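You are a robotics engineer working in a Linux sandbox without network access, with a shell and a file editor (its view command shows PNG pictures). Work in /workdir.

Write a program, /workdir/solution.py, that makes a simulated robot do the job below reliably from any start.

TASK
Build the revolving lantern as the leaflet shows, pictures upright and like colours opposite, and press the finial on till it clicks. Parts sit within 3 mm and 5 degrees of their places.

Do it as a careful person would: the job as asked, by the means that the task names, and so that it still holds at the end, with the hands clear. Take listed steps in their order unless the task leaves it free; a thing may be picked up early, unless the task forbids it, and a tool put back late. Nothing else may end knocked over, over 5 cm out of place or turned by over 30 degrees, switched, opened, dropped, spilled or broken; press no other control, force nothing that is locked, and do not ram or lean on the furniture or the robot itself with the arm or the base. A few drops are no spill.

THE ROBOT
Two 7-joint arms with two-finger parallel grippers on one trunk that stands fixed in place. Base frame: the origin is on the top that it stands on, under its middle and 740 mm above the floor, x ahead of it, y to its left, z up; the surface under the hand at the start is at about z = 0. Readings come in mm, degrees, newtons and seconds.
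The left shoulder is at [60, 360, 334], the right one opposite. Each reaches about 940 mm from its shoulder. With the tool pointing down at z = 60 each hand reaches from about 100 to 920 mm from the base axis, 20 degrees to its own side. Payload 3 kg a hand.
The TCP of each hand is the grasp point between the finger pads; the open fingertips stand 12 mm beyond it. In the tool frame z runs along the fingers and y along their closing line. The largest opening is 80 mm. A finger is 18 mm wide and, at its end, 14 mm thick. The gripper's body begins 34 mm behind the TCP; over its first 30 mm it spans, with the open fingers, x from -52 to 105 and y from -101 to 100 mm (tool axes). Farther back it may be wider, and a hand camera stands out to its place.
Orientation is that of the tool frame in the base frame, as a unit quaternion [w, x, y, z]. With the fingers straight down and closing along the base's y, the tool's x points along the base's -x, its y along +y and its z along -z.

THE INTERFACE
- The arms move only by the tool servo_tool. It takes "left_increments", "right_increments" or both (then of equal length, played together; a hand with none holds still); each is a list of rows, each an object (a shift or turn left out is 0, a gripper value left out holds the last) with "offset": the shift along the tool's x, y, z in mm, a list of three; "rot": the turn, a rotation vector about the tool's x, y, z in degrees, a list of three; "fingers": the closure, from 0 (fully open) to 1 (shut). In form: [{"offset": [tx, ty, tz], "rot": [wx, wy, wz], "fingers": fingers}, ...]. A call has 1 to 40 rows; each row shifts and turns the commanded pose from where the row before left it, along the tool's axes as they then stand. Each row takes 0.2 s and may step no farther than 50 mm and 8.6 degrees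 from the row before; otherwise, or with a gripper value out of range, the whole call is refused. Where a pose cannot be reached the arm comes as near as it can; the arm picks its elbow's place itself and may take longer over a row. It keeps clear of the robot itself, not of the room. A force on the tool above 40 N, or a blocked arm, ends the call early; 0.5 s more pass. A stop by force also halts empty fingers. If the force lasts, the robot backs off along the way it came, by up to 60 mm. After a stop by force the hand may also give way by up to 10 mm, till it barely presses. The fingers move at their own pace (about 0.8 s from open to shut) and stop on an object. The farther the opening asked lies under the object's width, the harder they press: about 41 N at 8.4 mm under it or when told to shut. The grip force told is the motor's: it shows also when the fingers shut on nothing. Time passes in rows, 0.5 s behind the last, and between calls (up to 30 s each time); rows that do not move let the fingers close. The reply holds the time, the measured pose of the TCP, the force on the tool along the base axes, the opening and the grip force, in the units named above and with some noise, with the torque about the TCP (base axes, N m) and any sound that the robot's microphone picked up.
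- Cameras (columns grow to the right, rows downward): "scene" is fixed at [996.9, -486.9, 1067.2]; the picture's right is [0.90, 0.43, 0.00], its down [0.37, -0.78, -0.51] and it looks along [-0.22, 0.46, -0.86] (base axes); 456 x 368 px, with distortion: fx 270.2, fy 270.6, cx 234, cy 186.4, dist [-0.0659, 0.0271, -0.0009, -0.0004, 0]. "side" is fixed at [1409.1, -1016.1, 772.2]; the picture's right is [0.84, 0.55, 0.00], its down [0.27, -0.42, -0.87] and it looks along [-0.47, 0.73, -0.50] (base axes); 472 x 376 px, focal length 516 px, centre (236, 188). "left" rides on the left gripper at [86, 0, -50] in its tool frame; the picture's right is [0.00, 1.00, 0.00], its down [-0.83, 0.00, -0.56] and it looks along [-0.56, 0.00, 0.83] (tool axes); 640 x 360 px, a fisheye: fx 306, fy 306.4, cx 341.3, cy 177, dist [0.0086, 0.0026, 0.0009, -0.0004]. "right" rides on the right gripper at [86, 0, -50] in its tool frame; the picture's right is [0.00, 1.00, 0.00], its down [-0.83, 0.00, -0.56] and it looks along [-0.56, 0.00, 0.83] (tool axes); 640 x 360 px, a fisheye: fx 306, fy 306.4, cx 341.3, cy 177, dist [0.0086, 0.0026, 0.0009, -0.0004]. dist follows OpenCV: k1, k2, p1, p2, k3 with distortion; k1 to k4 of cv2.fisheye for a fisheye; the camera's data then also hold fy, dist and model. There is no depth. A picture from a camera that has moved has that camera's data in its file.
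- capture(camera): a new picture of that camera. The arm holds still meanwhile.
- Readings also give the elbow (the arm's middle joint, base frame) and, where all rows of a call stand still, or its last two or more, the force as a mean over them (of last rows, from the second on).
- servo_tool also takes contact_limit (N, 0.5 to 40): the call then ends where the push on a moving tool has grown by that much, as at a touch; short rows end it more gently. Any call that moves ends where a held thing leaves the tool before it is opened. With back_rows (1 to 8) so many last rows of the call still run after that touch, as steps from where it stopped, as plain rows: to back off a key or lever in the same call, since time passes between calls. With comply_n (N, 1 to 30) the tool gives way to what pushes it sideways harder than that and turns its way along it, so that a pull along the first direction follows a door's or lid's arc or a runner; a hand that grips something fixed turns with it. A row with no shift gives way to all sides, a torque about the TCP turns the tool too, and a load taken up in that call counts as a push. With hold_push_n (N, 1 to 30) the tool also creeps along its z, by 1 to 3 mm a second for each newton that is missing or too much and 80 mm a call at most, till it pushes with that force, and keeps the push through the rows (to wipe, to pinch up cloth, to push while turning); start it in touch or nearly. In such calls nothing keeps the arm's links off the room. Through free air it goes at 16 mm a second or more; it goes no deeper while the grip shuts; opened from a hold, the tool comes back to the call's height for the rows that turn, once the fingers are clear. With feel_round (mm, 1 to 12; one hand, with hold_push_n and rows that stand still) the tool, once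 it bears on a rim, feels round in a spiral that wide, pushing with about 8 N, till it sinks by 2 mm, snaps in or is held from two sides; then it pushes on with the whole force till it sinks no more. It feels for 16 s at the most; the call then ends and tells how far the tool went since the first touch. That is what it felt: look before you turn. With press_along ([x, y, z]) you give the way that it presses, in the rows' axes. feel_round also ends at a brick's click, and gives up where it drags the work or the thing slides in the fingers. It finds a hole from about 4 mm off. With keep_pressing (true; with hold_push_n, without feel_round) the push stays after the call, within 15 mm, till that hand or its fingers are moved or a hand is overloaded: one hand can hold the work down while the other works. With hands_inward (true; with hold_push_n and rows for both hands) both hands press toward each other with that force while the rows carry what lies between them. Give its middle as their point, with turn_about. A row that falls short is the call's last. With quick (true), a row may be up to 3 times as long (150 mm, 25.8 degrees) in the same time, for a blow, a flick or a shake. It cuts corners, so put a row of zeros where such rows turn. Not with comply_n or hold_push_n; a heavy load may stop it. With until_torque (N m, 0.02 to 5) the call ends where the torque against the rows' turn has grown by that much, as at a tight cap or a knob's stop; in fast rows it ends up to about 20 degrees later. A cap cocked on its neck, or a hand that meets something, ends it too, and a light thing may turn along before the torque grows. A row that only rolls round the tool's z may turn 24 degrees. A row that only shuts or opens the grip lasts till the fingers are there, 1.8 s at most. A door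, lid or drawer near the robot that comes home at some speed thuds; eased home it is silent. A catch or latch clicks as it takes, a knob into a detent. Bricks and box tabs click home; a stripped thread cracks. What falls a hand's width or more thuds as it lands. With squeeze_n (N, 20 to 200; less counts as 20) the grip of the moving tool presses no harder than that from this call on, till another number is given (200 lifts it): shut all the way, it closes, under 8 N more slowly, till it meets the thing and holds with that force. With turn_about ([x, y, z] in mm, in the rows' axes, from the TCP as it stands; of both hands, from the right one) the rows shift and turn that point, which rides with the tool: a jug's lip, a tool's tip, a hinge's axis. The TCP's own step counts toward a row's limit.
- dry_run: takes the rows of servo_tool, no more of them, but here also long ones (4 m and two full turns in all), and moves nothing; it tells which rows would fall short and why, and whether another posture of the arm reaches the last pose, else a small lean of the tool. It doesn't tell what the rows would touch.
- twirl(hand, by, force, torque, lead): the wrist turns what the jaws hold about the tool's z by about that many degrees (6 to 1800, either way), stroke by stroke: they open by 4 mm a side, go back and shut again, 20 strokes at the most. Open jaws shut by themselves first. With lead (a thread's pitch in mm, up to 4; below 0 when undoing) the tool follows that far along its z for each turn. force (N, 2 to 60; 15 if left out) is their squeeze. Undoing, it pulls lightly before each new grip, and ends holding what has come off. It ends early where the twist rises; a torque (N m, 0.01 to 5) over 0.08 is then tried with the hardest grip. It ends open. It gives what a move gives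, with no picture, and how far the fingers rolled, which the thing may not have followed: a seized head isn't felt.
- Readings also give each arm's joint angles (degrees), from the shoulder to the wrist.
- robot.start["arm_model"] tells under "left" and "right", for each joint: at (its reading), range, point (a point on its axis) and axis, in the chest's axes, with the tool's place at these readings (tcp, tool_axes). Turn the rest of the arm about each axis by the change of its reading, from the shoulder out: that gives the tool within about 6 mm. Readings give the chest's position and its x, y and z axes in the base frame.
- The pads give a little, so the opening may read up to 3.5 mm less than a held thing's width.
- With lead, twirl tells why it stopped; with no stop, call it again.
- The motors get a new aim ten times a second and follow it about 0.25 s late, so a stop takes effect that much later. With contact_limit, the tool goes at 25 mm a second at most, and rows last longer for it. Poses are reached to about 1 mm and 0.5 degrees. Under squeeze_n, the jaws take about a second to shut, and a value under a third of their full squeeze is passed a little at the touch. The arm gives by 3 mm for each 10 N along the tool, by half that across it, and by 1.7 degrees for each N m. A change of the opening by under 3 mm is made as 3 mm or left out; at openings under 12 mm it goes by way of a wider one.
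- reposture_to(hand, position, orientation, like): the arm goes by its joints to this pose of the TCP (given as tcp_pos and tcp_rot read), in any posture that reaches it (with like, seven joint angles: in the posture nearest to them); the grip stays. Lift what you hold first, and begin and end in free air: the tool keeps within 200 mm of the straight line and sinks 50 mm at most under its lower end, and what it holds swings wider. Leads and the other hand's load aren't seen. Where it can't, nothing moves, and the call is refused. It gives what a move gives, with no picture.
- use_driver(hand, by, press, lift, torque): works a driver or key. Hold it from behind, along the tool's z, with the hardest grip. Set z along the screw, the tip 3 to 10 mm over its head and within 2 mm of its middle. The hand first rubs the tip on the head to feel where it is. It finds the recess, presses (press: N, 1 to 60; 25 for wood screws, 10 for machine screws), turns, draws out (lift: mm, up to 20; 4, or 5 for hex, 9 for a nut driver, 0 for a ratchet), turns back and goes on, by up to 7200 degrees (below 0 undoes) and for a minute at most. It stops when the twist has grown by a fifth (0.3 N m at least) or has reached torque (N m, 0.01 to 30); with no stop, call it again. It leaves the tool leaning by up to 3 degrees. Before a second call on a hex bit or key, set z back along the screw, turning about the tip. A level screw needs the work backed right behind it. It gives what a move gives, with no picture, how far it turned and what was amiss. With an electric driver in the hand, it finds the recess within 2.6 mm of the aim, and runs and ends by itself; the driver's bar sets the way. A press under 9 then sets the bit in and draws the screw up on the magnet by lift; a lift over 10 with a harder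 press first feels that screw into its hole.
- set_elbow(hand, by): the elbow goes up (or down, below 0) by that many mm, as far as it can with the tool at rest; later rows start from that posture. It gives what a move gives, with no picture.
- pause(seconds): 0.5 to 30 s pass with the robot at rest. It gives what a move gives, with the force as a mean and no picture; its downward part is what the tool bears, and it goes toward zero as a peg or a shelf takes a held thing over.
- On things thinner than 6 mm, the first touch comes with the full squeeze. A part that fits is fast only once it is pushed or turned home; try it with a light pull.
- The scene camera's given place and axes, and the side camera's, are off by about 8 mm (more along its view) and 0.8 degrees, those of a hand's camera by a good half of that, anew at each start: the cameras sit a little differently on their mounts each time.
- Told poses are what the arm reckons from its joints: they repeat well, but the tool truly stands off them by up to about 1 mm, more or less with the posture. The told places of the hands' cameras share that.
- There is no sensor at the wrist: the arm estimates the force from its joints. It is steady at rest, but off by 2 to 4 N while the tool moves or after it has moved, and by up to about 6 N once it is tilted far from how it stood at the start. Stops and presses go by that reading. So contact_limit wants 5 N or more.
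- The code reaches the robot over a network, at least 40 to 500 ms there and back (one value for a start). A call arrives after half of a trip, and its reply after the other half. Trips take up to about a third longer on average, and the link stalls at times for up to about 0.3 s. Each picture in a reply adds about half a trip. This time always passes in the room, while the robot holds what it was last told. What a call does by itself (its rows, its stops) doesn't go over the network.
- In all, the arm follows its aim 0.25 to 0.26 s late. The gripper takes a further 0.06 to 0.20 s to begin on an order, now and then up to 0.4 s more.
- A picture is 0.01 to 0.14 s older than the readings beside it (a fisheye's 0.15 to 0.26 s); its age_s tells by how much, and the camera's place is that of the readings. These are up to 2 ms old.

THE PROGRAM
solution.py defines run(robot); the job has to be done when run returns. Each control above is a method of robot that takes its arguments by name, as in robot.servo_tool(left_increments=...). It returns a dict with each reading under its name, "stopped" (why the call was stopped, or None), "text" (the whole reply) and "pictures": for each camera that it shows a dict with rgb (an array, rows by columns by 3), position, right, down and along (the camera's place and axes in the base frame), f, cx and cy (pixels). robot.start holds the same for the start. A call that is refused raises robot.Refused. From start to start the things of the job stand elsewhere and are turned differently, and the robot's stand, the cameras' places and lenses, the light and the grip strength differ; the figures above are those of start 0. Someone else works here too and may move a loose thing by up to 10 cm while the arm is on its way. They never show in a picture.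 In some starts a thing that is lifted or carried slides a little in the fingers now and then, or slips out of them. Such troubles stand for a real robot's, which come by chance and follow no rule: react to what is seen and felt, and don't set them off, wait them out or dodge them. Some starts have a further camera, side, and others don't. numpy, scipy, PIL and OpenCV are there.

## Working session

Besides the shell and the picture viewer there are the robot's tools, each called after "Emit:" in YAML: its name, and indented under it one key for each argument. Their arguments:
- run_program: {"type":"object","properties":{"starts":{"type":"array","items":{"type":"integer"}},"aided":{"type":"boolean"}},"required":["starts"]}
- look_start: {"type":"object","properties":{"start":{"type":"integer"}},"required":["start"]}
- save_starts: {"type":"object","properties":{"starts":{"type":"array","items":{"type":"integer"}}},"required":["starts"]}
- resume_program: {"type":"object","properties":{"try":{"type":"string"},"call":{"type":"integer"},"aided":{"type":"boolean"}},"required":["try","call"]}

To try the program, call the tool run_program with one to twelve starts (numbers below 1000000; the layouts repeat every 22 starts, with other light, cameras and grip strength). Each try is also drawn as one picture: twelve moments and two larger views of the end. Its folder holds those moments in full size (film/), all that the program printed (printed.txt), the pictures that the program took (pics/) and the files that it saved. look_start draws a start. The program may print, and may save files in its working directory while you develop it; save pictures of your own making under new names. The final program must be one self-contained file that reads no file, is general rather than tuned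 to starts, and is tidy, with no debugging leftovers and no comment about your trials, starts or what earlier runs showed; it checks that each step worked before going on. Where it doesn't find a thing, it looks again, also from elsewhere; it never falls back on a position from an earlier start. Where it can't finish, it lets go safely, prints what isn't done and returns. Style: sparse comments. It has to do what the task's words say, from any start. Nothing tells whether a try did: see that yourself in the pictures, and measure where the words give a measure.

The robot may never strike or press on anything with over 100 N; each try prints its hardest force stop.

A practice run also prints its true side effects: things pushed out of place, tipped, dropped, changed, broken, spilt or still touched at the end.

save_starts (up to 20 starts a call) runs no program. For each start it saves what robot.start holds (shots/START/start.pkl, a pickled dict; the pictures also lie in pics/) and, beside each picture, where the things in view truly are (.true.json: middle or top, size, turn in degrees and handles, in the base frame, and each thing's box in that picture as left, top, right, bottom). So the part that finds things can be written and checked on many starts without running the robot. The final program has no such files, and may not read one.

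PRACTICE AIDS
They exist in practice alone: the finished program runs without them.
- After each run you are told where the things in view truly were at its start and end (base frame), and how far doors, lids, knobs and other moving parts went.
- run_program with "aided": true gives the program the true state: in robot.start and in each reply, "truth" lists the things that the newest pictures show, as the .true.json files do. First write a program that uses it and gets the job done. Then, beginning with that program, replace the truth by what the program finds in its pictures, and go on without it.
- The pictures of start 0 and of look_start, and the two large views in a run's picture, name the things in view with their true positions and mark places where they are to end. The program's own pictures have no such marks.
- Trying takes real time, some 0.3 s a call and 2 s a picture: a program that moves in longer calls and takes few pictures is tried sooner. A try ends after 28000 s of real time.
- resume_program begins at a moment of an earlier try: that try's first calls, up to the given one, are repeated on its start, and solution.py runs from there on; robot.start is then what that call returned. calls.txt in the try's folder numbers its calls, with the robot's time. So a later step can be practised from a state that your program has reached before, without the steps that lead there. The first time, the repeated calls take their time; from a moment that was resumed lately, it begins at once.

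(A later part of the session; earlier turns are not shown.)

```bash
cd /workdir && cat src/h_plan.py src/i_body.py
```

```text
# ---------------------------------------------------------------- planning

SWIVELS = np.arange(-60, 61, 15.)
FINGER_BALLS = 12


def cover(solids, radius=8.):
    """Balls that fill the given solids."""
    balls = []
    for s in solids:
        r = min(radius, max(s.half.min(), 4))
        inner = np.maximum(s.half - r, 0)
        points = grid(*(np.linspace(-h, h, int(np.ceil(h / 9)) + 1) for h in inner))
        if s.form != 'box':
            points[:, :2] *= np.minimum(1, inner[0] / (np.hypot(*points[:, :2].T) + 1e-9))[:, None]
        balls.append(np.c_[apply(s.pose, points), np.full(len(points), r)])
    return np.vstack(balls)


def rate(arm, poses, ways, gap, solids, now):
    """How well the arm goes straight from each tool pose along each of the ways, and the joints at the first way's end.

    The score is 0 where the arm falls short or touches a solid."""
    scores, starts = np.zeros(len(poses)), np.zeros((len(poses), 7))
    ways = np.array([np.broadcast_to(way, (len(poses), 3)) for way in ways])
    steps = (np.linalg.norm(ways, axis=2).max(1) // 25).astype(int) + 1
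    level_jaws = np.abs(poses[:, 2, 1]) < .2
    index, room = np.flatnonzero(level_jaws & arm.may_reach(poses)), np.full(len(poses), 30.)
    for way, t in [(ways[0], 0)] + [(way, (i + 1) / n) for way, n in zip(ways, steps) for i in range(n)]:
        gaps = clearances(solids, placed_balls(moved(poses[index], t * way[index]), arm.hand_balls(gap)), 15)
        body = np.where(gaps[:, :FINGER_BALLS].min(1) > .5, gaps[:, FINGER_BALLS:].min(1), 0)
        room[index] = np.minimum(room[index], 2 * body)
        index = index[room[index] > 0]
    if not len(index):
        return scores, starts
    index, swivel = np.repeat(index, len(SWIVELS)), np.tile(SWIVELS, len(index))
    room, joints = room[index], arm.solve(poses[index], swivel)[None]
    for leg in range(len(ways) + 1):
        if leg:
            goals = moved(poses[index], ways[leg - 1, index])
            joints = np.concatenate([joints, arm.follow(joints[0], goals, steps[leg - 1])[None]])
        keep = ~np.isnan(joints[leg, :, 0])
        if keep.any():
            room[keep] = np.minimum(room[keep], clearances(solids, arm.balls(joints[leg, keep]), 30).min(1))
        keep &= room > 0
        if not keep.any():
            return scores, starts
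        index, swivel, room, joints = index[keep], swivel[keep], room[keep], joints[:, keep]
    bend = -np.degrees(joints[:, :, 3].max(0))
    ease = np.exp(-np.abs(swivel) / 250 - np.abs(joints[1] - now).max(1) / 25) * (.4 + .6 * ramp(bend, 35, 60))
    score = (1 - np.exp(-(room / 8)**1.6)) * ease
    order = np.argsort(score)
    scores[index[order]], starts[index[order]] = score[order], joints[1, order]
    return scores, starts


def route(arm, start, goal, tool_balls, solids, margin):
    """Joint poses that lead from start to goal in straight legs, clear of the solids; None if none do."""
    def room(q):
        return clearances(solids, arm.balls(q, tool_balls), 40).min(1)

    ends = np.array([start, goal])
    end_tcp, end_room = arm.frames(ends)[:, 7, :3, 3], room(ends)

    def clear(a, b):
        q = np.linspace(a, b, int(np.abs(a - b).max() / .04) + 3)
        tcp = arm.frames(q)[:, 7, :3, 3]
        strays = np.linalg.norm(tcp - np.linspace(tcp[0], tcp[-1], len(q)), axis=1).max()
        if strays > 170 or tcp[:, 2].min() < min(tcp[0, 2], tcp[-1, 2]) - 35:
            return False
        # The margin is less near the two ends, where things may be close.
        near = np.linalg.norm(tcp[:, None] - end_tcp, axis=2) / 8 + end_room - 2
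        return bool((room(q) > np.minimum(margin, near.min(1))).all())

    if clear(start, goal):
        return [goal]
    random = np.random.default_rng(0)
    share = random.choice([0, .25, .5, .75, 1], (240, 1), p=[.27, .14, .18, .14, .27])
    vias, rise = start + share * (goal - start), np.linspace(20, 330, 240)[:, None]
    aside = random.normal([-.25, 0, 0], [.25, .25, 0], (240, 3)) * random.choice([0, 1, 1], (240, 1))
    vias = arm.follow(vias, moved(arm.frames(vias)[:, 7], rise * (UP + aside)), 4)
    share, vias = share[~np.isnan(vias[:, 0]), 0], vias[~np.isnan(vias[:, 0])]
    share, vias = share[room(vias) > margin], vias[room(vias) > margin]
    firsts, lasts = [], []
    for t, via in zip(share, vias):
        first, last = t < 1 and clear(start, via), t > 0 and clear(via, goal)
        if first and last:
            return [via, goal]
        for a, b in [(via, b) for b in lasts[-4:] if first] + [(a, via) for a in firsts[-4:] if last]:
            if clear(a, b):
                return [a, b, goal]
        firsts += [via] * bool(first)
        lasts += [via] * bool(last)
    return None


# ---------------------------------------------------------------- moving and looking

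Load = namedtuple('Load', 'name in_hand start carrier origin')
CAMERA = pose(86, 0, -50, pitch=-34)
# Tool poses (point, heading, tilt, spin) from which the right hand looks the table over; the left mirrors them.
SURVEY = (((700, -200, 390), 0, 0, -100), ((600, -330, 400), 0, -15, 180), ((720, -480, 380), 0, 0, 90),
          ((720, -160, 380), 10, 5, 100), ((790, -110, 340), 15, 25, 15), ((790, -430, 340), 0, 25, 0))
PARKING = ((520, -470, 440), 0, 0, 90)


class Body:
    """The robot with what it knows of its surroundings."""

    def __init__(self, robot):
        self.robot, self.state = robot, robot.start
        self.arms = {hand: Arm(hand, self.state['chest position']) for hand in HANDS}
        self.scene, self.clutter = Scene(), []
        self.loads, self.aims, self.clicked = dict.fromkeys(HANDS), {}, False
        self.mounts = {hand: np.eye(4) for hand in HANDS}
        self.greys = {hand: np.full(3, 128.) for hand in HANDS}

    def call(self, control, **arguments):
        try:
            self.state = getattr(self.robot, control)(**arguments)
        except self.robot.Refused as refusal:
            raise Refusal(f'a move was refused: {refusal}')
        self.clicked |= any(sound in str(self.state.get('heard')) for sound in ('snap', 'click'))
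        return self.state['stopped']

    def tool(self, hand):
        T = moved(np.eye(4), self.state[hand + '_tcp_pos'])
        T[:3, :3] = Rotation.from_quat(np.roll(self.state[hand + '_tcp_rot'], -1)).as_matrix()
        return T

    def joints(self, hand):
        return self.arms[hand].from_readings(self.state[hand + '_joint angles'])

    def gap(self, hand):
        return self.state[hand + '_finger_gap']

    def force(self, hand):
        return np.array(self.state[hand + '_ft_force'], float)

    def held(self, hand):
        return self.tool(hand) @ self.loads[hand].in_hand

    def obstacles(self, but=(), scene=None):
        return (scene or self.scene).solids(but) + self.clutter + [TABLE, box(200, 900, 0, 130, 245)]

    def bulk(self, hand, q, margin=0.):
        """Solids that cover an arm and its hand."""
        balls = self.arms[hand].balls(q, [(0, -55, -50, 75), (0, 55, -50, 75), (50, 0, -60, 75)]).reshape(-1, 4)
        return [ball(r + margin, 0)._replace(pose=pose(x, y, z)) for x, y, z, r in balls]

    def glide(self, hand, T, speed=150., gap=None, **options):
        """Moves the tool straight to T or, with a contact limit, till it touches."""
        change = inv(self.tool(hand)) @ T
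        shift, turn = change[:3, 3], rotvec(change[:3, :3])
        n = int(max(np.linalg.norm(shift) / (.2 * speed), np.linalg.norm(turn) / 6)) + 1
        rows = [{'offset': (shift @ twist(np.r_[0, 0, 0, turn * i / n])[:3, :3] / n).tolist(),
                 'rot': (turn / n).tolist()} for i in range(n)]
        if gap is not None:
            rows[0]['fingers'] = 1 - gap / 80
        for i in range(0, n, 40):
            stopped = self.call('servo_tool', **{hand + '_increments': rows[i:i + 40]}, **options)
            if stopped and 'contact_limit' not in options:
                raise Failed(f'the {hand} arm was stopped: {stopped}')
            if stopped:
                return stopped

    def nudge(self, hand, shift, speed=150., **options):
        return self.glide(hand, moved(self.tool(hand), shift), speed, **options)

    def fingers(self, hand, gap, **options):
        self.call('servo_tool', **{hand + '_increments': [{'fingers': 1 - gap / 80}]}, **options)

    def travel(self, hand, goal):
        """Takes the arm to the joint pose by a clear way."""
        arm, load = self.arms[hand], self.loads[hand]
        balls = arm.hand_balls(self.gap(hand))
        if load:
            balls = np.vstack([balls, cover(solids_of(kind_of(load.name), load.in_hand))])
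        solids, self.aims[hand] = self.obstacles() + self.bulk(OTHER[hand], self.joints(OTHER[hand])), goal
        for margin in (25, 12, 4):
            legs = route(arm, self.joints(hand), goal, balls, solids, margin)
            if legs:
                break
        else:
            raise NoWay(f'the {hand} arm finds no clear way')
        for q in legs:
            self.swing(hand, q)

    def swing(self, hand, q, halvings=3):
        """Goes straight to a joint pose; a way that is refused as a whole is taken in halves."""
        T = self.arms[hand].frames(q)[0, 7]
        try:
            stopped = self.call('reposture_to', hand=hand, position=T[:3, 3].tolist(), like=self.arms[hand].to_readings(q),
                                orientation=np.roll(Rotation.from_matrix(T[:3, :3]).as_quat(), 1).tolist())
        except Refusal:
            log('NOTE refused', halvings)  #DEV
            if not halvings:
                raise
            self.swing(hand, (self.joints(hand) + q) / 2, halvings - 1)
            return self.swing(hand, q, halvings - 1)
        if stopped:
            raise Failed(f'the {hand} arm was stopped on its way: {stopped}')

    def posture(self, hand, point, heading, tilt, spin):
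        s = self.arms[hand].side
        T = tool_pose(np.multiply(point, [1, s, 1]), heading * s, tilt, spin * s)
        return self.arms[hand].solve(T[None], np.zeros(1))[0]

    def park(self, hand):
        q = self.posture(hand, *PARKING)
        if np.abs(q - self.joints(hand)).max() > .1:
            self.travel(hand, q)

    def look(self, hand, past_load=True, settle=True):
        if settle:
            self.call('pause', seconds=.5)
        view = View(self.robot.capture(camera=hand)['pictures'][hand], hand, self.tool(hand), self.gap(hand))
        view.pose = view.told @ self.mounts[hand]
        self.greys[hand] = view.balance(self.greys[hand])
        if past_load and self.loads[hand]:
            view.fingers += solids_of(self.loads[hand].name, self.held(hand))
        return view

    def survey(self):
        views = []
        for hand in HANDS:
            self.park(OTHER[hand])
            for viewpoint in SURVEY:
                self.travel(hand, self.posture(hand, *viewpoint))
                views.append(self.look(hand))
        return views

    def get_bearings(self):
        """Rises clear of the table, looks it over, sets the cameras' mounts right and finds all parts."""
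        for hand in HANDS:
            self.nudge(hand, UP * max(0, 420 - self.tool(hand)[2, 3]), 220, gap=80)
        self.scene.poses['unknown'] = pose()
        self.park('right')
        views = self.survey()
        del self.scene.poses['unknown']
        self.mounts = calibrate(views)
        for v in views:
            v.pose = v.told @ self.mounts[v.hand]
        self.scene.find_leaflets(views)
        for kind in LOOSE:
            if kind in ('base', 'finial'):
                maps = Maps(views, self.scene.solids(), y_range=(-680, 640))
            if self.scene.find(kind, views, maps) <= FOUND:
                raise Failed(f'the {kind} is nowhere to be seen')
        self.clutter = Maps(views, self.scene.solids(), (500, 920), (-560, 560)).clutter()
        return views
```

```bash
cd /workdir && cat src/j_build.py
```

```text
# ---------------------------------------------------------------- how each part is handled

def grips(tips, tilts, along=(0,), aside=(0,)):
    """Grips from above that bring the fingertips down to the given height."""
    return np.array([tool_pose((x, y, tips + 12 * np.cos(np.radians(t)) + 9 * abs(np.sin(np.radians(t)))), 0, t)
                     for t, x, y in grid(tilts, along, aside)])


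def turns(count):
    return np.array([pose(yaw=a) for a in np.arange(count) * 360 / count])


def lying_grip(yaw, tilt):
    """A grip on the lying finial from any side."""
    middle = pose(6.6 * abs(np.sin(np.radians(yaw))), yaw=yaw)
    back = (1.5 + 9 * abs(np.sin(np.radians(tilt))) - 9.5) / np.cos(np.radians(tilt)) + 12
    return inv(FINIAL_REST) @ middle @ tool_pose((0, 0, 9.5), 0, tilt) @ pose(z=-back)


# turns: how often a grip repeats around the part; width: between the pads; opening: on the way to it;
# entry: length of the way into its seat; support: what it is built on; seats: its places there.
Handling = namedtuple('Handling', 'grips turns width opening entry support seats')
ROUND = 24
HANDLING = {
    'light': Handling(grips(6.5, range(-50, 51, 10)), ROUND, 40, 56, 4, 'base', [pose(z=18)]),
    'spindle': Handling(grips(60, range(-50, 51, 10)), ROUND, 6, 26, 12, 'light', [pose(z=6)]),
    'drum': Handling(grips(57, range(-40, 41, 10)), ROUND, 14, 34, 54, 'light', [pose(z=33)]),
    'post': Handling(grips(98, range(-50, 51, 5)), 4, 16, 30, 11, 'base', [pose(x, y, 7) for x, y in CORNERS]),
    'panel': Handling(grips(88, range(-30, 31, 5), (-25, 0, 25)), 2, 4, 15, 121, 'base', turns(4) @ pose(0, 53, 18)),
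    'frame': Handling(grips(1.5, range(-30, 31, 10), aside=(-53.15, 53.15)), 4, 33.5, 52, 11, 'base', [pose(z=128)]),
    'roof': Handling(grips(37, range(-50, 51, 10)), 4, 26, 46, 8, 'frame', [pose(z=4)]),
    'finial': Handling(np.array([tool_pose((0, 0, 9.5), 0, s * t) @ pose(z=-7.5) for t in range(65, 86, 5)
                                 for s in (-1, 1)]), ROUND, 21, 42, 8, 'roof', [pose(z=53)]),
}
LYING_SIDES = grid([yaw for yaw in range(0, 360, 15) if yaw % 180 not in (45, 60, 120, 135)], range(-40, 41, 10))
LYING_GRIPS = np.array([lying_grip(*side) for side in LYING_SIDES])
HOVER = 60.
# Where to try next if a part stands on the rim of its seat.
PECKS = np.vstack([[(0, 0), (0, 0)], circle(1.3, 4)[[0, 2, 1, 3]], circle(2.3, 8)[[1, 5, 3, 7, 0, 4, 2, 6]]])

# Tool poses whose camera looks at the origin from all sides, and the boxes by which a hand hides things.
LOOKOUTS = np.array([pose(yaw=side) @ tool_pose(apply(pose(pitch=rise), (-far, 0, 0)), pan, 90 - rise, 180) @ inv(CAMERA)
                     for side, rise, far, pan in grid(range(0, 360, 15), (20, 30, 40, 50), (270, 340, 420), (-30, 0, 30))])
PALM = [box(30, 101, -115, -34), box(35, 22, -95, -42, 75)]

Grasp = namedtuple('Grasp', 'hand name grip start')


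def level(T):
    return pose(*T[:3, 3], yaw_of(T))


def facing(seat, T, count):
    """The seat turned about its axis as near to T as the part's symmetry allows."""
    yaw = yaw_of(inv(seat) @ T)
    return seat @ pose(yaw=yaw if count == ROUND else np.round(yaw * count / 360) * 360 / count)


def refit(views, shape, T, others, pivot, tight, wide, rises=(0,)):
    """A pose near T or, if that fits clearly better, one farther off, higher or lower; and its share."""
    near = fit(views, shape, T, tight, others, pivot, (5, 3, 2))
    reaches = (14, 7, 4, 2) if len(rises) == 1 else (7, 4, 2)
    far = max((fit(views, shape, moved(T, rise * UP), wide, others, pivot, reaches) for rise in rises), key=lambda f: f[1])
    return far if far[1] > near[1] + .11 else near


# ---------------------------------------------------------------- picking and placing

class Hands(Body):
    def call(self, control, **arguments):
        stopped = super().call(control, **arguments)
        for hand, load in self.loads.items():
            if load and self.gap(hand) < .55 * HANDLING[kind_of(load.name)].width:
                self.scene.poses[load.name], self.loads[hand] = self.held(hand), None
                raise Missing(load.name, 'slipped out of the fingers')
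        return stopped

    def locate(self, hand, name):
        """Measures a part from close by, with the stand that it is in."""
        view, before = self.look(hand), self.scene.poses[name]
        whole = self.scene.carriers.get(name, name)
        starts = [self.scene.poses[whole] @ pose(yaw=turn) for turn in (0, -6, 6)[:1 + 2 * (whole != name)]]
        T, share = max((self.scene.measure(whole, [view], start) for start in starts), key=lambda f: f[1])
        if share < .35:
            raise Missing(whole)
        self.scene.move(whole, T)
        if whole != name:
            start = T @ SEATS[whole][name] if whole in SEATS else self.scene.poses[name]
            leans = (-2, 0, 2) if kind_of(name) == 'panel' else (0,)
            fits = [self.scene.measure(name, [view], start @ pose(roll=lean), (7, 4, 2)) for lean in leans]
            self.scene.move(name, max(fits + [(start, .25)], key=lambda f: f[1])[0])
        if np.linalg.norm((self.scene.poses[name] - before)[:3, 3]) > 9:
            raise Failed(f'the {kind_of(name)} has been shifted')

    def grasp(self, grasp):
        hand, name, grip, start = grasp
        h = HANDLING[kind_of(name)]
        self.park(OTHER[hand])
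        self.fingers(hand, h.opening)
        self.travel(hand, start)
        self.locate(hand, name)
        goal = self.scene.poses[name] @ grip
        self.glide(hand, moved(goal, 28 * UP), 60)
        self.glide(hand, goal, 25, contact_limit=8)
        if np.linalg.norm((self.tool(hand) - goal)[:3, 3]) > 2.5:
            raise Missing(name, 'could not be reached')
        self.fingers(hand, 0)
        if not .55 * h.width < self.gap(hand) < h.width + (12 if name == 'finial' else 3):
            raise Missing(name, 'was missed')

    def pick(self, grasp):
        hand, name = grasp.hand, grasp.name
        self.grasp(grasp)
        T, carrier = self.scene.poses.pop(name), self.scene.carriers.pop(name, None)
        in_hand = inv(self.tool(hand)) @ T
        in_hand[1, 3] = inv(grasp.grip)[1, 3]
        origin = level(inv(self.scene.poses[carrier]) @ T) if carrier else T
        self.loads[hand] = Load(name, in_hand, grasp.start, carrier, origin)
        self.nudge(hand, 25 * UP, 30)
        among_posts = np.linalg.norm((T - self.scene.poses['base'])[:2, 3]) < 80
        self.nudge(hand, max(HOVER - 25, HANDLING[kind_of(name)].entry * among_posts) * UP, 80)

    def release(self, hand, T, carrier=None):
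        """Lets go of the part, which then is at T, and rises."""
        name, self.loads[hand] = self.loads[hand].name, None
        self.scene.poses[name] = T
        if carrier:
            self.scene.carriers[name] = carrier
        self.fingers(hand, HANDLING[kind_of(name)].opening)
        self.nudge(hand, 45 * UP, 60)

    def set_down(self, hand, T):
        """Lowers the part from over T till it rests on the table."""
        goal = T @ inv(self.loads[hand].in_hand)
        self.glide(hand, moved(goal, 12 * UP), 50)
        self.glide(hand, moved(goal, -5 * UP), 12, contact_limit=5)
        self.release(hand, T)

    def post_witness(self, hand, seat):
        """Brings the other hand's camera to where it shows the held part and its seat from the side, if it can."""
        other, tool, kind = OTHER[hand], self.tool(hand), kind_of(self.loads[hand].name)
        now = self.joints(hand)[None]
        seated = self.arms[hand].follow(now, moved(tool, (seat - self.held(hand))[:3, 3])[None], 6)
        busy = self.bulk(hand, np.vstack([now, seated[~np.isnan(seated[:, 0])]]), 25)
        middle = tool[:3, 3] * [1, 1, .5]
        tools = moved(LOOKOUTS, middle)
        tools = tools[(tools[:, 0, 3] > 450) & ((tools[:, 1, 3] - middle[1]) * self.arms[other].side < 0)]
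        scores, starts = rate(self.arms[other], tools, [0 * UP], self.gap(other), self.obstacles() + busy, self.joints(other))
        screens = self.scene.solids() + placed(tool, PALM + finger_boxes(self.gap(hand)))
        targets = [cover(solids_of(kind, self.held(hand)))[:, :3], apply(pose(*seat[:2, 3], 20), np.c_[circle(70), [0] * 12])]
        for k in np.flatnonzero(scores):
            eye = (tools[k] @ CAMERA)[:3, 3]
            shown = [np.mean(cast(screens, eye, unit(p - eye)).min(0) > np.linalg.norm(p - eye, axis=1)) for p in targets]
            scores[k] *= np.prod(shown) * (.2 + abs(unit(middle - eye) @ tool[:3, 1])) * 300 / np.linalg.norm(middle - eye)
        for k in np.argsort(-scores)[:min(3, (scores > .05).sum())]:
            log('NOTE witness', round(scores[k], 2), (tools[k] @ CAMERA)[:3, 3] - middle)  #DEV
            try:
                self.travel(other, starts[k])
                return [other]
            except NoWay:
                continue
        return []

    def watch(self, hands, support, but=(), first=False):
        """Pictures from the hands that agree on where the lantern or a stand is; this is measured anew."""
        scene, views = self.scene, [self.look(hand, past_load=False, settle=hand == hands[0]) for hand in hands]
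        whole = scene.carriers.get(support, support)
        firm = [whole] + [n for n in scene.riders(whole) if kind_of(n) in ('post', 'frame') and n not in but]
        firm = ['roof'] if support == 'roof' else firm
        scene.move(whole, moved(scene.poses[whole], -first * scene.poses[whole][2, 3] * UP))
        start, wide = scene.poses[firm[0]], [6, 6, 1, .2, .2, 6]
        shape = [s for n in firm for s in solids_of(n, inv(start) @ scene.poses[n])]
        others, load = scene.solids(firm), self.loads[hands[0]]
        others += solids_of(load.name, self.held(hands[0])) if load else []
        found, share = refit(views[:1], shape, start, others, start, wide if first else [.5, .5, .4, .1, .1, .3], wide)
        if first and share < .3:
            raise Missing(whole)
        scene.move(whole, level(found) @ inv(start) @ scene.poses[whole])
        for view in views[1:]:
            view.fingers += views[0].fingers + placed(views[0].tool, PALM)
            seen, share = fit([view], shape, found, [1.5, 1.5, 1.5, .15, .15, .15], others, reaches=(5, 3, 2))
            if share > .3:
                view.pose = found @ inv(seen) @ view.pose
        return views

    def sight(self, hands, support, first=False):
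        """Measures what the held part goes on and, in the same pictures, the part, which may have slid in the fingers."""
        hand, scene, load = hands[0], self.scene, self.loads[hands[0]]
        views = self.watch(hands, support, first=first)
        T, _ = refit(views, LOOKS[kind_of(load.name)], self.held(hand), scene.solids(), self.tool(hand),
                     [.7, .4, .7, .15, .7, .15], [2.5, .4, 2.5, .15, 4, .15], range(-16, 13, 4))
        if np.abs(T - self.held(hand))[:3, 3].max() > 3: log('NOTE slid', (T - self.held(hand))[:3, 3].round(1))  #DEV
        self.loads[hand] = load._replace(in_hand=inv(self.tool(hand)) @ T)
        if first and support in ('light', 'frame'):
            scene.poses[support] = fit(views, SHAPES[support], scene.poses[support], [.7, .7, .3, 0, 0, .5],
                                       scene.solids([support]) + solids_of(load.name, T), reaches=(4, 2))[0]

    def insert(self, hand, support, seat):
        """Brings the held part from over its seat down into it, lets go and checks it."""
        name, whole = self.loads[hand].name, self.scene.carriers.get(support, support)
        h, hands = HANDLING[kind_of(name)], [hand] + self.post_witness(hand, self.scene.poses[support] @ seat)

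        def goal(rise, aside=(0, 0)):
            T = facing(level(self.scene.poses[support]) @ seat, self.held(hand), h.turns)
            return moved(T @ inv(self.loads[hand].in_hand), [*aside, rise])

        def short():
            return (self.tool(hand) - goal(0))[2, 3]

        def entered():
            return short() < .85 * h.entry - 1

        self.sight(hands, support, first=True)
        self.glide(hand, goal(h.entry + 9), 40)
        self.sight(hands, support)
        pushes, self.clicked = 0, False
        for attempt, aside in enumerate(PECKS):
            aside = aside * (not entered())
            self.glide(hand, goal(min(short(), h.entry) + 3, aside), 15)
            # It is to bear lightly on its seat: a light part may bounce out if it is dropped the last bit.
            if self.glide(hand, goal(-2, aside), 15, contact_limit=7):
                self.nudge(hand, -1.5 * UP, 10)
            self.sight(hands, support)
            log('   SHORT', name, short(), (self.tool(hand) - goal(0))[:2, 3])  #DEV
            if entered() and name == 'finial':
                self.press(hand)
                pushes += 2
            elif entered() and 1.8 < short() < 12 and name != 'spindle':
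                self.nudge(hand, -(short() + 8) * UP, 10, contact_limit=12)
                self.sight(hands, support)
                pushes += 1
                log('   PUSHED', name, short(), (self.tool(hand) - goal(0))[:2, 3])  #DEV
            strained = attempt < 2 and np.linalg.norm((self.tool(hand) - goal(0))[:2, 3]) > 2
            if self.clicked if name == 'finial' else short() < 2.4 and not strained:
                self.release(hand, goal(0) @ self.loads[hand].in_hand, whole)
                return self.check(hands, name, support)
            if pushes > 3:
                break
        raise Failed(f'the {kind_of(name)} does not go into its place')

    def press(self, hand):
        """Presses the held part down, harder and harder, till it clicks; then takes the load off."""
        depth = 0
        while not self.clicked and depth < 24:
            if self.nudge(hand, -3 * UP, 10, contact_limit=40):
                return
            depth += 3
            log('NOTE press', self.force(hand)[2], self.clicked)  #DEV
        self.nudge(hand, max(depth - 2, 0) * UP, 20)

    def put_back(self, hand):
        load = self.loads[hand]
        self.travel(hand, load.start)
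        if load.carrier:
            self.insert(hand, load.carrier, load.origin)
        else:
            self.set_down(hand, load.origin)

    def check(self, hands, name, support):
        """Looks whether a part that was let go sits in its place; if it does not, it counts as loose again."""
        views = self.watch(hands, support, [name])
        seat = self.scene.poses[name]
        T, share = refit(views, LOOKS[kind_of(name)], seat, self.scene.solids([name]), seat,
                         [1, 1, .5, .5, .5, 1], [4, 4, 1.5, 3, 3, 4], (1, 5, 9, 13))
        off = inv(seat) @ T
        log('   CHECK', round(share, 2), off[:3, 3], lean_of(off))  #DEV
        if share < .25:
            del self.scene.carriers[name]
            raise Missing(name, 'does not show in its place')
        if name != 'finial' and (max(np.hypot(*off[:2, 3]), off[2, 3]) > 3 or lean_of(off) > 5):
            self.scene.poses[name] = T
            del self.scene.carriers[name]
            raise Failed(f'the {kind_of(name)} does not sit right')

    def seek(self, name, hand):
        """Finds a thing anew: looks from where the hand is, then from the best points of the survey."""
        kind, scene, last = kind_of(name), self.scene, self.scene.poses[name][:3, 3]
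        lost = [name] + scene.riders(name)

        def remoteness(lookout):
            eye = apply(inv(self.arms[lookout[0]].frames(lookout[1])[0, 7] @ CAMERA), last)
            return np.linalg.norm(eye)**3 / eye[2]**2

        views = [self.look(hand)]
        for hand, q in sorted([(h, self.posture(h, *v)) for h in HANDS for v in SURVEY], key=remoteness)[:6]:
            self.park(OTHER[hand])
            self.travel(hand, q)
            views.append(self.look(hand))
            if len(views) < 3:
                continue
            for carrier, seat in self.vacancies(name):
                T, share = scene.measure(name, views, seat, (5, 2))
                if share > .45:
                    scene.poses[name], scene.carriers[name] = T, carrier
                    return
            if kind in PROBES:
                span = 50 * len(views)
                maps = Maps(views, scene.solids(lost), (max(last[0] - span, 440), min(last[0] + span, 960)),
                            (last[1] - span, last[1] + span))
                if scene.find(kind, views, maps) > FOUND:
                    scene.carriers.pop(name, None)
                    return
        raise Lost(f'the {kind} is nowhere to be seen')

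    def vacancies(self, name):
        """The free places for a part in the lantern and in the stands, as (carrier, pose)."""
        kind, scene, places = kind_of(name), self.scene, []
        if kind in HANDLING and scene.carriers.get(HANDLING[kind].support, HANDLING[kind].support) == 'base':
            places += [('base', level(scene.poses[HANDLING[kind].support]) @ seat) for seat in HANDLING[kind].seats]
        places += [(stand, scene.poses[stand] @ seats[name]) for stand, seats in SEATS.items() if name in seats]
        taken = [T for other, T in scene.poses.items() if kind_of(other) == kind and other != name]
        return [(c, T) for c, T in places if all(np.linalg.norm((T - other)[:3, 3]) > 20 for other in taken)]
```

```bash
cd /workdir && cat src/k_builder.py src/l_run.py
```

```text
# ---------------------------------------------------------------- choosing what to do

Reach = namedtuple('Reach', 'scores grips starts')
Plan = namedtuple('Plan', 'score grasp seat start')
GOOD = .1
STAND_PLAY = 41.


def merit(plans):
    return np.prod([plan.score + .01 for plan in plans])


def outlook(grips):
    """Upright grips on the middle are best; a camera that leans over the fingers sees less of what they hold."""
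    lean = grips[:, 0, 2]
    sight = np.exp(-(lean / np.where(lean > 0, .6, 1.1))**2 - (grips[:, 0, 3] / 50)**2)
    return .3 + .7 * sight / sight.max()


def dragged(T, handle, shift):
    """Where a thing at T gets to when it is pulled by shift at the point handle; it turns as far as its holes allow."""
    lever = (handle - T[:3, 3])[:2]
    turn = np.clip(np.degrees((lever[0] * shift[1] - lever[1] * shift[0]) / (3500 + lever @ lever)), -13, 13)
    return pose(*(handle + shift), turn) @ moved(T, -handle)


def slides(balls, shift, others, room):
    """Whether balls can be moved by shift while they keep that much room, or as much as they have now."""
    path = balls + np.linspace(0, 1, int(np.linalg.norm(shift) / 8) + 2)[:, None, None] * np.r_[shift, 0]
    gaps = clearances(others, path, 20).min(1)
    return gaps.min() > min(room, gaps[0] - .5)


class Planner(Hands):
    def __init__(self, robot):
        super().__init__(robot)
        self.homes, self.yellow = {}, set()
        self.unlucky = []

    def parts(self, kind):
        return sorted(name for name in self.scene.poses if kind_of(name) == kind)

    def waiting(self, kind):
        return [name for name in self.parts(kind) if self.scene.carriers.get(name) != 'base']

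    def finished(self):
        """The scene as it will be when only the finial is left."""
        scene = self.scene.copy()
        for kind, h in list(HANDLING.items())[:-1]:
            scene.poses.update(zip(self.parts(kind), level(scene.poses[h.support]) @ np.array(h.seats)))
        return scene

    def reach(self, hand, kind, poses, ways, solids, grips=None):
        """For a part at each pose and each grip: the score, the grip turned as is best, and the joints to start in."""
        h = HANDLING[kind]
        turned = turns(h.turns) @ h.grips[:, None] if grips is None else grips[:, None]
        tools = np.asarray(poses)[:, None, None] @ turned
        shape = tools.shape[:3]
        ways = [np.broadcast_to(np.reshape(way, (-1, 1, 1, 3)), shape + (3,)).reshape(-1, 3) for way in ways]
        scores, starts = rate(self.arms[hand], tools.reshape(-1, 4, 4), ways, h.opening, solids, self.joints(hand))
        for side, q in self.unlucky:
            scores *= 1 - .7 * (side == hand) * np.exp(-dot(starts - q, starts - q) / .3)
        at = (*np.indices(shape[:2]), scores.reshape(shape).argmax(2))
        return Reach(scores.reshape(shape)[at], turned[at[1:]], starts.reshape(shape + (7,))[at])

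    def seatings(self, kind, scene):
        h = HANDLING[kind]
        seats = level(scene.poses[h.support]) @ np.array(h.seats)
        return [self.reach(hand, kind, seats, [(h.entry + 30) * UP], self.obstacles(scene=scene)) for hand in HANDS]

    def plans(self, name, poses, scene, seatings, but=()):
        """The best plan for a part from each of the poses to each of its seats."""
        kind = kind_of(name)
        picks = [self.reach(hand, kind, poses, [HOVER * UP], self.obstacles([name, *but], scene)) for hand in HANDS]
        scores = np.stack([pick.scores[:, None] * place.scores for pick, place in zip(picks, seatings)], 2)
        scores *= outlook(HANDLING[kind].grips)

        def best(i, seat):
            a, k = np.unravel_index(scores[i, seat].argmax(), scores.shape[2:])
            grasp = Grasp(HANDS[a], name, picks[a].grips[i, k], picks[a].starts[i, k])
            return Plan(scores[i, seat, a, k], grasp, seat, seatings[a].starts[seat, k])

        return [[best(i, seat) for seat in range(scores.shape[1])] for i in range(len(poses))]

    def prospects(self, name, poses, scene):
        plans = self.plans(name, poses, scene, self.seatings(kind_of(name), scene))
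        return np.array([row[0].score for row in plans])

    def assign(self, kind, scene, seatings, but=()):
        """Shares the free seats out among the waiting parts of a kind, with like colours opposite."""
        h, names = HANDLING[kind], self.waiting(kind)
        seats = (scene.poses[h.support] @ np.array(h.seats))[:, :3, 3]
        taken = {name: np.linalg.norm(seats - scene.poses[name][:3, 3], axis=1).argmin()
                 for name in self.parts(kind) if name not in names}
        table = [self.plans(name, [scene.poses[name]], scene, seatings, but)[0] for name in names]
        orders = itertools.permutations(set(range(len(seats))) - set(taken.values()))
        if kind == 'panel':
            orders = [order for order in orders if len({(seat + (name in self.yellow)) % 2 for name, seat in
                                                        [*taken.items(), *zip(names, order)]}) == 1]
        return max(([row[seat] for row, seat in zip(table, order)] for order in orders), key=merit)

    def most_urgent(self, kind, plans):
        """The hardest of the good plans goes first, unless it gets easier once other parts are out of its way."""
        if max(plan.score for plan in plans) < GOOD:
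            return max(plans, key=lambda plan: plan.score)
        alone = self.assign(kind, self.scene, self.seatings(kind, self.scene), self.waiting(kind))
        return min([(a.score**3 / plan.score**2, plan) for a, plan in zip(alone, plans) if plan.score >= GOOD],
                   key=lambda option: option[0])[1]

    def shifts(self, whole, kind):
        """What it would do for the parts of a kind to slide a stand or the base this way or that."""
        scene, movers = self.scene, [whole] + self.scene.riders(whole)
        T, seatings = scene.poses[whole], self.seatings(kind, scene)
        empty = [stand for stand in SEATS if not scene.riders(stand)]
        balls = cover([s for name in movers for s in solids_of(name, scene.poses[name])])
        # A panel would slide along its slot.
        steps = grid([0], range(-80, 81, 8), [0]) if whole == 'panel stand' else grid(*[range(-72, 73, 18)] * 2, [0])
        for shift in steps @ T[:3, :3].T:
            if (np.linalg.norm((T - self.homes[whole])[:2, 3] + shift[:2]) < STAND_PLAY
                    and slides(balls, shift, scene.solids(movers + empty) + self.clutter, 4)):
                trial = scene.copy()
                trial.move(whole, moved(T, shift))
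                plans = self.assign(kind, trial, self.seatings(kind, trial) if whole == 'base' else seatings)
                bump = 1 if slides(balls, shift, scene.solids(movers), 4) else .2
                yield merit(plans) * bump * np.exp(-np.linalg.norm(shift) / 100), whole, shift

    def handle(self, whole, shift):
        """The best grasp on a part by which to drag what it stands in, with its score."""
        kind, riders = 'panel' if whole == 'panel stand' else 'post', self.scene.riders(whole)
        h, best = HANDLING[kind], (0, None)
        every = (turns(h.turns)[:, None] @ h.grips).reshape(-1, 4, 4)
        for hand, name in itertools.product(HANDS, set(self.parts(kind)) & set(riders)):
            at, ways = [self.scene.poses[name]], [HOVER * UP, shift, shift + HOVER * UP]
            after = dragged(self.scene.poses[whole], at[0][:3, 3], shift)
            off, turn = inv(self.homes[whole]) @ after, yaw_of(inv(self.scene.poses[whole]) @ after)
            if abs(yaw_of(off)) > 20 or np.linalg.norm(off[:2, 3]) > STAND_PLAY + 2:
                continue
            free = self.reach(hand, kind, at, ways[:1], self.obstacles([name]), every)
            pull = self.reach(hand, kind, at, ways, self.obstacles([whole] + riders), every)
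            scores = np.minimum(free.scores, pull.scores)[0] * np.tile(outlook(h.grips), h.turns) / (1 + (turn / 8)**2)
            k = scores.argmax()
            if scores[k] > best[0]:
                best = scores[k], Grasp(hand, name, every[k], pull.starts[0, k])
        return best

    def holds_on_finial(self, poses, scene):
        """For each hand, the ways to take the lying finial from any side; best is across it."""
        across = .3 + .7 * np.cos(np.radians(LYING_SIDES[:, 0]))**2
        found = [self.reach(hand, 'finial', poses, [HOVER * UP], self.obstacles(['finial'], scene), LYING_GRIPS)
                 for hand in HANDS]
        return [(reach, reach.scores * across) for reach in found]

    def finial_in_reach(self, poses, scene):
        return np.max([reach.scores.max(1) for reach, _ in self.holds_on_finial(poses, scene)], 0)

    def strokes(self, name, worth):
        """Pushes that take a part to a better place: what each is worth, where the post starts, and its way."""
        T, others, found = self.scene.poses[name], self.scene.solids([name]) + self.clutter, []
        balls = cover(solids_of(name, T))
        middle = balls[0, :3] if name == 'finial' else T[:3, 3]
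        for heading in range(0, 360, 15):
            along = pose(yaw=heading)[:3, 0]
            back = ((middle - balls[:, :3]) @ along + balls[:, 3]).max() + 13
            start = pose(*(middle - back * along)[:2], 2.5, heading)
            post = cover(solids_of('post', start))
            for length in (20, 35, 55, 80, 110):
                shift, way = length * along, (length + 5) * along
                if not (middle[0] + shift[0] < max(middle[0], 880) and clearances(others, post).min() > 4
                        and slides(balls, shift, others, 8) and slides(post, way, others, 4)):
                    break
                found.append((moved(T, shift), np.exp(-length / 100), start, way))
        if not found:
            raise Failed(f'the {name} is hemmed in')
        ends, shortness, starts, ways = (np.array(x) for x in zip(*found))
        values = worth(ends)
        return values * (values > GOOD) * shortness, starts, ways

    def sweeps(self, hand, strokes):
        values, starts, ways = strokes
        reach = self.reach(hand, 'post', starts, [HOVER * UP, ways, ways + HOVER * UP], self.obstacles())
        return reach._replace(scores=reach.scores * values[:, None])


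# ---------------------------------------------------------------- building

class Builder(Planner):
    def drag(self, kind, plans):
        """Slides a stand or the base a little, by a part in it, so that more parts of the kind can be built in."""
        options = [option for whole in (kind + ' stand', 'base') for option in self.shifts(whole, kind)]
        for value, whole, shift in sorted(options, key=lambda option: -option[0]):
            if value < 2 * merit(plans):
                break
            score, grasp = self.handle(whole, shift)
            if score > GOOD:
                log('DRAG', whole, grasp.name, grasp.hand, shift.round(), round(value, 3), round(merit(plans), 3), round(score, 2))  #DEV
                self.grasp(grasp)
                before = self.tool(grasp.hand)
                self.nudge(grasp.hand, shift, 20, contact_limit=10)
                self.scene.move(whole, dragged(self.scene.poses[whole], self.scene.poses[grasp.name][:3, 3],
                                               (self.tool(grasp.hand) - before)[:3, 3]))
                self.fingers(grasp.hand, HANDLING[kind_of(grasp.name)].opening)
                self.nudge(grasp.hand, HOVER * UP, 60)
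                self.locate(grasp.hand, grasp.name)
                return True
        return False

    def rake(self, name, worth):
        """Pushes a low part that the hands cannot get at, with a post, to a place of more worth."""
        posts = [post for post in self.parts('post') if len(self.waiting('panel')) == 4]
        strokes, options = self.strokes(name, worth), [(0, None, None)]
        for hand in HANDS:
            sweeps = self.sweeps(hand, strokes).scores.max(0)
            for post in posts:
                pick = self.reach(hand, 'post', [self.scene.poses[post]], [HOVER * UP], self.obstacles([post]))
                scores = sweeps * pick.scores[0] * outlook(HANDLING['post'].grips)
                k = scores.argmax()
                options.append((scores[k], k, Grasp(hand, post, pick.grips[0, k], pick.starts[0, k])))
        score, k, grasp = max(options, key=lambda option: option[0])
        log('RAKE', name, score, grasp and grasp[:2], k)  #DEV
        if score < .01:
            return False
        hand = grasp.hand
        self.pick(grasp)
        for _ in range(4):
            sweeps = self.sweeps(hand, strokes)
            i = sweeps.scores[:, k].argmax()
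            if not sweeps.scores[i, k]:
                break
            start = strokes[1][i] @ sweeps.grips[i, k]
            log('STROKE', strokes[0][i], sweeps.scores[i, k], strokes[1][i][:3, 3], strokes[2][i])  #DEV
            self.travel(hand, sweeps.starts[i, k])
            self.glide(hand, start, 25, contact_limit=6)
            self.nudge(hand, strokes[2][i], 15, contact_limit=8)
            self.nudge(hand, -3 * unit(strokes[2][i]), 15)
            self.nudge(hand, HOVER * UP, 60)
            self.scene.move(name, moved(self.scene.poses[name], strokes[2][i] - 5 * unit(strokes[2][i])))
            self.seek(name, hand)
            if worth([self.scene.poses[name]])[0] > GOOD:
                break
            strokes = self.strokes(name, worth)
        self.put_back(hand)
        return True

    def carry_finial(self):
        """Lays the finial down where and how it can be taken for the last step."""
        T, finished = self.scene.poses['finial'], self.finished()
        taken = self.scene.solids(['finial']) + self.clutter + solids_of('frame', self.homes['frame'])
        spots = grid(range(550, 851, 30), range(-450, 451, 30), [10], [0])
        spots = spots[clearances(taken, spots) > 48]
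        poses = np.array([pose(x, y) @ turn @ FINIAL_REST for x, y, _, _ in spots for turn in turns(ROUND)])
        values = self.prospects('finial', poses, finished).reshape(len(spots), ROUND)
        values = np.prod([np.roll(values, k, 1) for k in (-1, 0, 1)], 0).ravel()**(1 / 3)
        # Failing that, it goes where the other hand can take it over.
        shared = [self.reach(hand, 'finial', poses, [HOVER * UP], self.obstacles(['finial'], finished),
                             np.array([lying_grip(0, 0), lying_grip(180, 0)])).scores.max(1) for hand in HANDS]
        values = np.maximum(values, .3 * np.min(shared, 0) + .002)
        options = [(0, None, None, None)]
        for hand, (pick, scores) in zip(HANDS, self.holds_on_finial([T], self.scene)):
            ks = np.argsort(-scores[0])[:min(16, (scores > 0).sum())]
            if len(ks):
                put = self.reach(hand, 'finial', poses, [HOVER * UP], self.obstacles(['finial']), LYING_GRIPS[ks])
                total = values[:, None] * put.scores * scores[0, ks]**2
                i, j = np.unravel_index(total.argmax(), total.shape)
                grasp = Grasp(hand, 'finial', LYING_GRIPS[ks[j]], pick.starts[0, ks[j]])
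                options.append((total[i, j], grasp, poses[i], put.starts[i, j]))
                log('   carry option', hand, LYING_SIDES[ks[j]], scores[0, ks[j]], put.scores[i, j], values[i], poses[i][:2, 3], yaw_of(poses[i] @ inv(FINIAL_REST)))  #DEV
        score, grasp, spot, start = max(options, key=lambda option: option[0])
        if not score:
            return False
        self.pick(grasp)
        self.travel(grasp.hand, start)
        self.set_down(grasp.hand, spot)
        self.find_finial(grasp.hand)
        return True

    def find_finial(self, hand):
        """The finial may roll or turn as it is let go."""
        view, (x, y) = self.look(hand), self.scene.poses['finial'][:2, 3]
        maps = Maps([view], self.scene.solids(['finial']), (x - 70, x + 70), (y - 70, y + 70))
        if self.scene.find('finial', [view], maps) <= FOUND:
            raise Missing('finial')

    def bring_out_finial(self):
        """Fetches the finial early if it would be out of reach once the lantern stands."""
        def in_reach(scene):
            return self.finial_in_reach([self.scene.poses['finial']], scene)[0] > 2 * GOOD

        if not in_reach(self.finished()):
            if not in_reach(self.scene):
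                self.rake('finial', lambda poses: self.finial_in_reach(poses, self.scene) / 2)
            if in_reach(self.scene):
                self.carry_finial()

    def make_room(self, kind, plans):
        if kind in ('post', 'panel'):
            return self.drag(kind, plans)
        if kind == 'finial':
            return self.carry_finial()
        return kind in LOOSE and self.rake(kind, lambda poses: self.prospects(kind, poses, self.scene))

    def add(self, kind):
        """Builds in one part of that kind, after making room if need be."""
        for tries_left in (3, 2, 1, 0):
            plans = self.assign(kind, self.scene, self.seatings(kind, self.scene))
            log('PLANS', [(p.grasp.name, p.grasp.hand[0], p.seat, round(float(p.score), 2)) for p in plans])  #DEV
            if min(p.score for p in plans) > (GOOD if kind == 'light' else 2.5 * GOOD) or not tries_left or not self.make_room(kind, plans):
                break
        plan = self.most_urgent(kind, plans)
        hand, h = plan.grasp.hand, HANDLING[kind]
        if not plan.score:
            raise Failed(f'the {kind} is out of reach')
        log('JOB', plan.grasp.name, hand, plan.seat, round(plan.score, 2), 'tilt', round(np.degrees(np.arcsin(-inv(plan.grasp.grip)[0, 2]))))  #DEV
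        self.pick(plan.grasp)
        self.travel(hand, plan.start)
        self.insert(hand, h.support, h.seats[plan.seat])

    def recover(self, trouble):
        """Frees the hands, and looks for what went missing."""
        low = min(HANDS, key=lambda hand: self.tool(hand)[2, 3])
        if not self.loads[low]:
            self.fingers(low, min(self.gap(low) + 12, 80))
        self.nudge(low, np.clip(260 - self.tool(low)[2, 3], 0, 50) * UP, 40)
        if isinstance(trouble, Missing):
            self.seek(trouble.name, low)
            self.homes[trouble.name] = self.scene.poses[trouble.name]
        for hand in HANDS:
            if self.loads[hand]:
                self.put_back(hand)

    def persist(self, action, *arguments):
        trouble, self.unlucky = None, []
        for _ in range(6):
            try:
                if trouble:
                    self.recover(trouble)
                if action == self.add and not self.waiting(*arguments):
                    return
                return action(*arguments)
            except Lost:
                raise
            except Failed as failure:
                log('TROUBLE', failure)  #DEV
                trouble = failure
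                self.unlucky += self.aims.items()
        raise trouble

    def begin(self):
        views = self.get_bearings()
        self.homes = dict(self.scene.poses)
        self.yellow = set(sorted(self.parts('panel'), key=lambda panel: self.scene.yellowness(panel, views))[2:])

    def build(self):
        for kind in HANDLING:
            if kind != 'finial' and self.waiting(kind):
                self.persist(self.bring_out_finial)
            while self.waiting(kind):
                self.persist(self.add, kind)
                checkpoint(self, f'{kind}{len(self.waiting(kind))}')  #DEV

    def withdraw(self):
        """Sets down what the hands still hold, and takes them out of the way."""
        for hand in HANDS:
            for action in (self.put_back, self.lower, self.park):
                try:
                    if self.loads[hand] or action == self.park:
                        action(hand)
                except Failed as failure:
                    print(failure)

    def lower(self, hand):
        self.nudge(hand, -self.tool(hand)[2, 3] * UP, 25, contact_limit=6)
        self.release(hand, self.held(hand))


def run(robot):
    builder = Builder(robot)
    try:
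        builder.begin()
        builder.build()
        print('The lantern is built.')
    except Failed as failure:
        left = [kind for kind in HANDLING if builder.waiting(kind) or not builder.parts(kind)]
        print(f'Not finished, since {failure}. Not built in: {", ".join(left)}.')
    finally:
        builder.withdraw()
```

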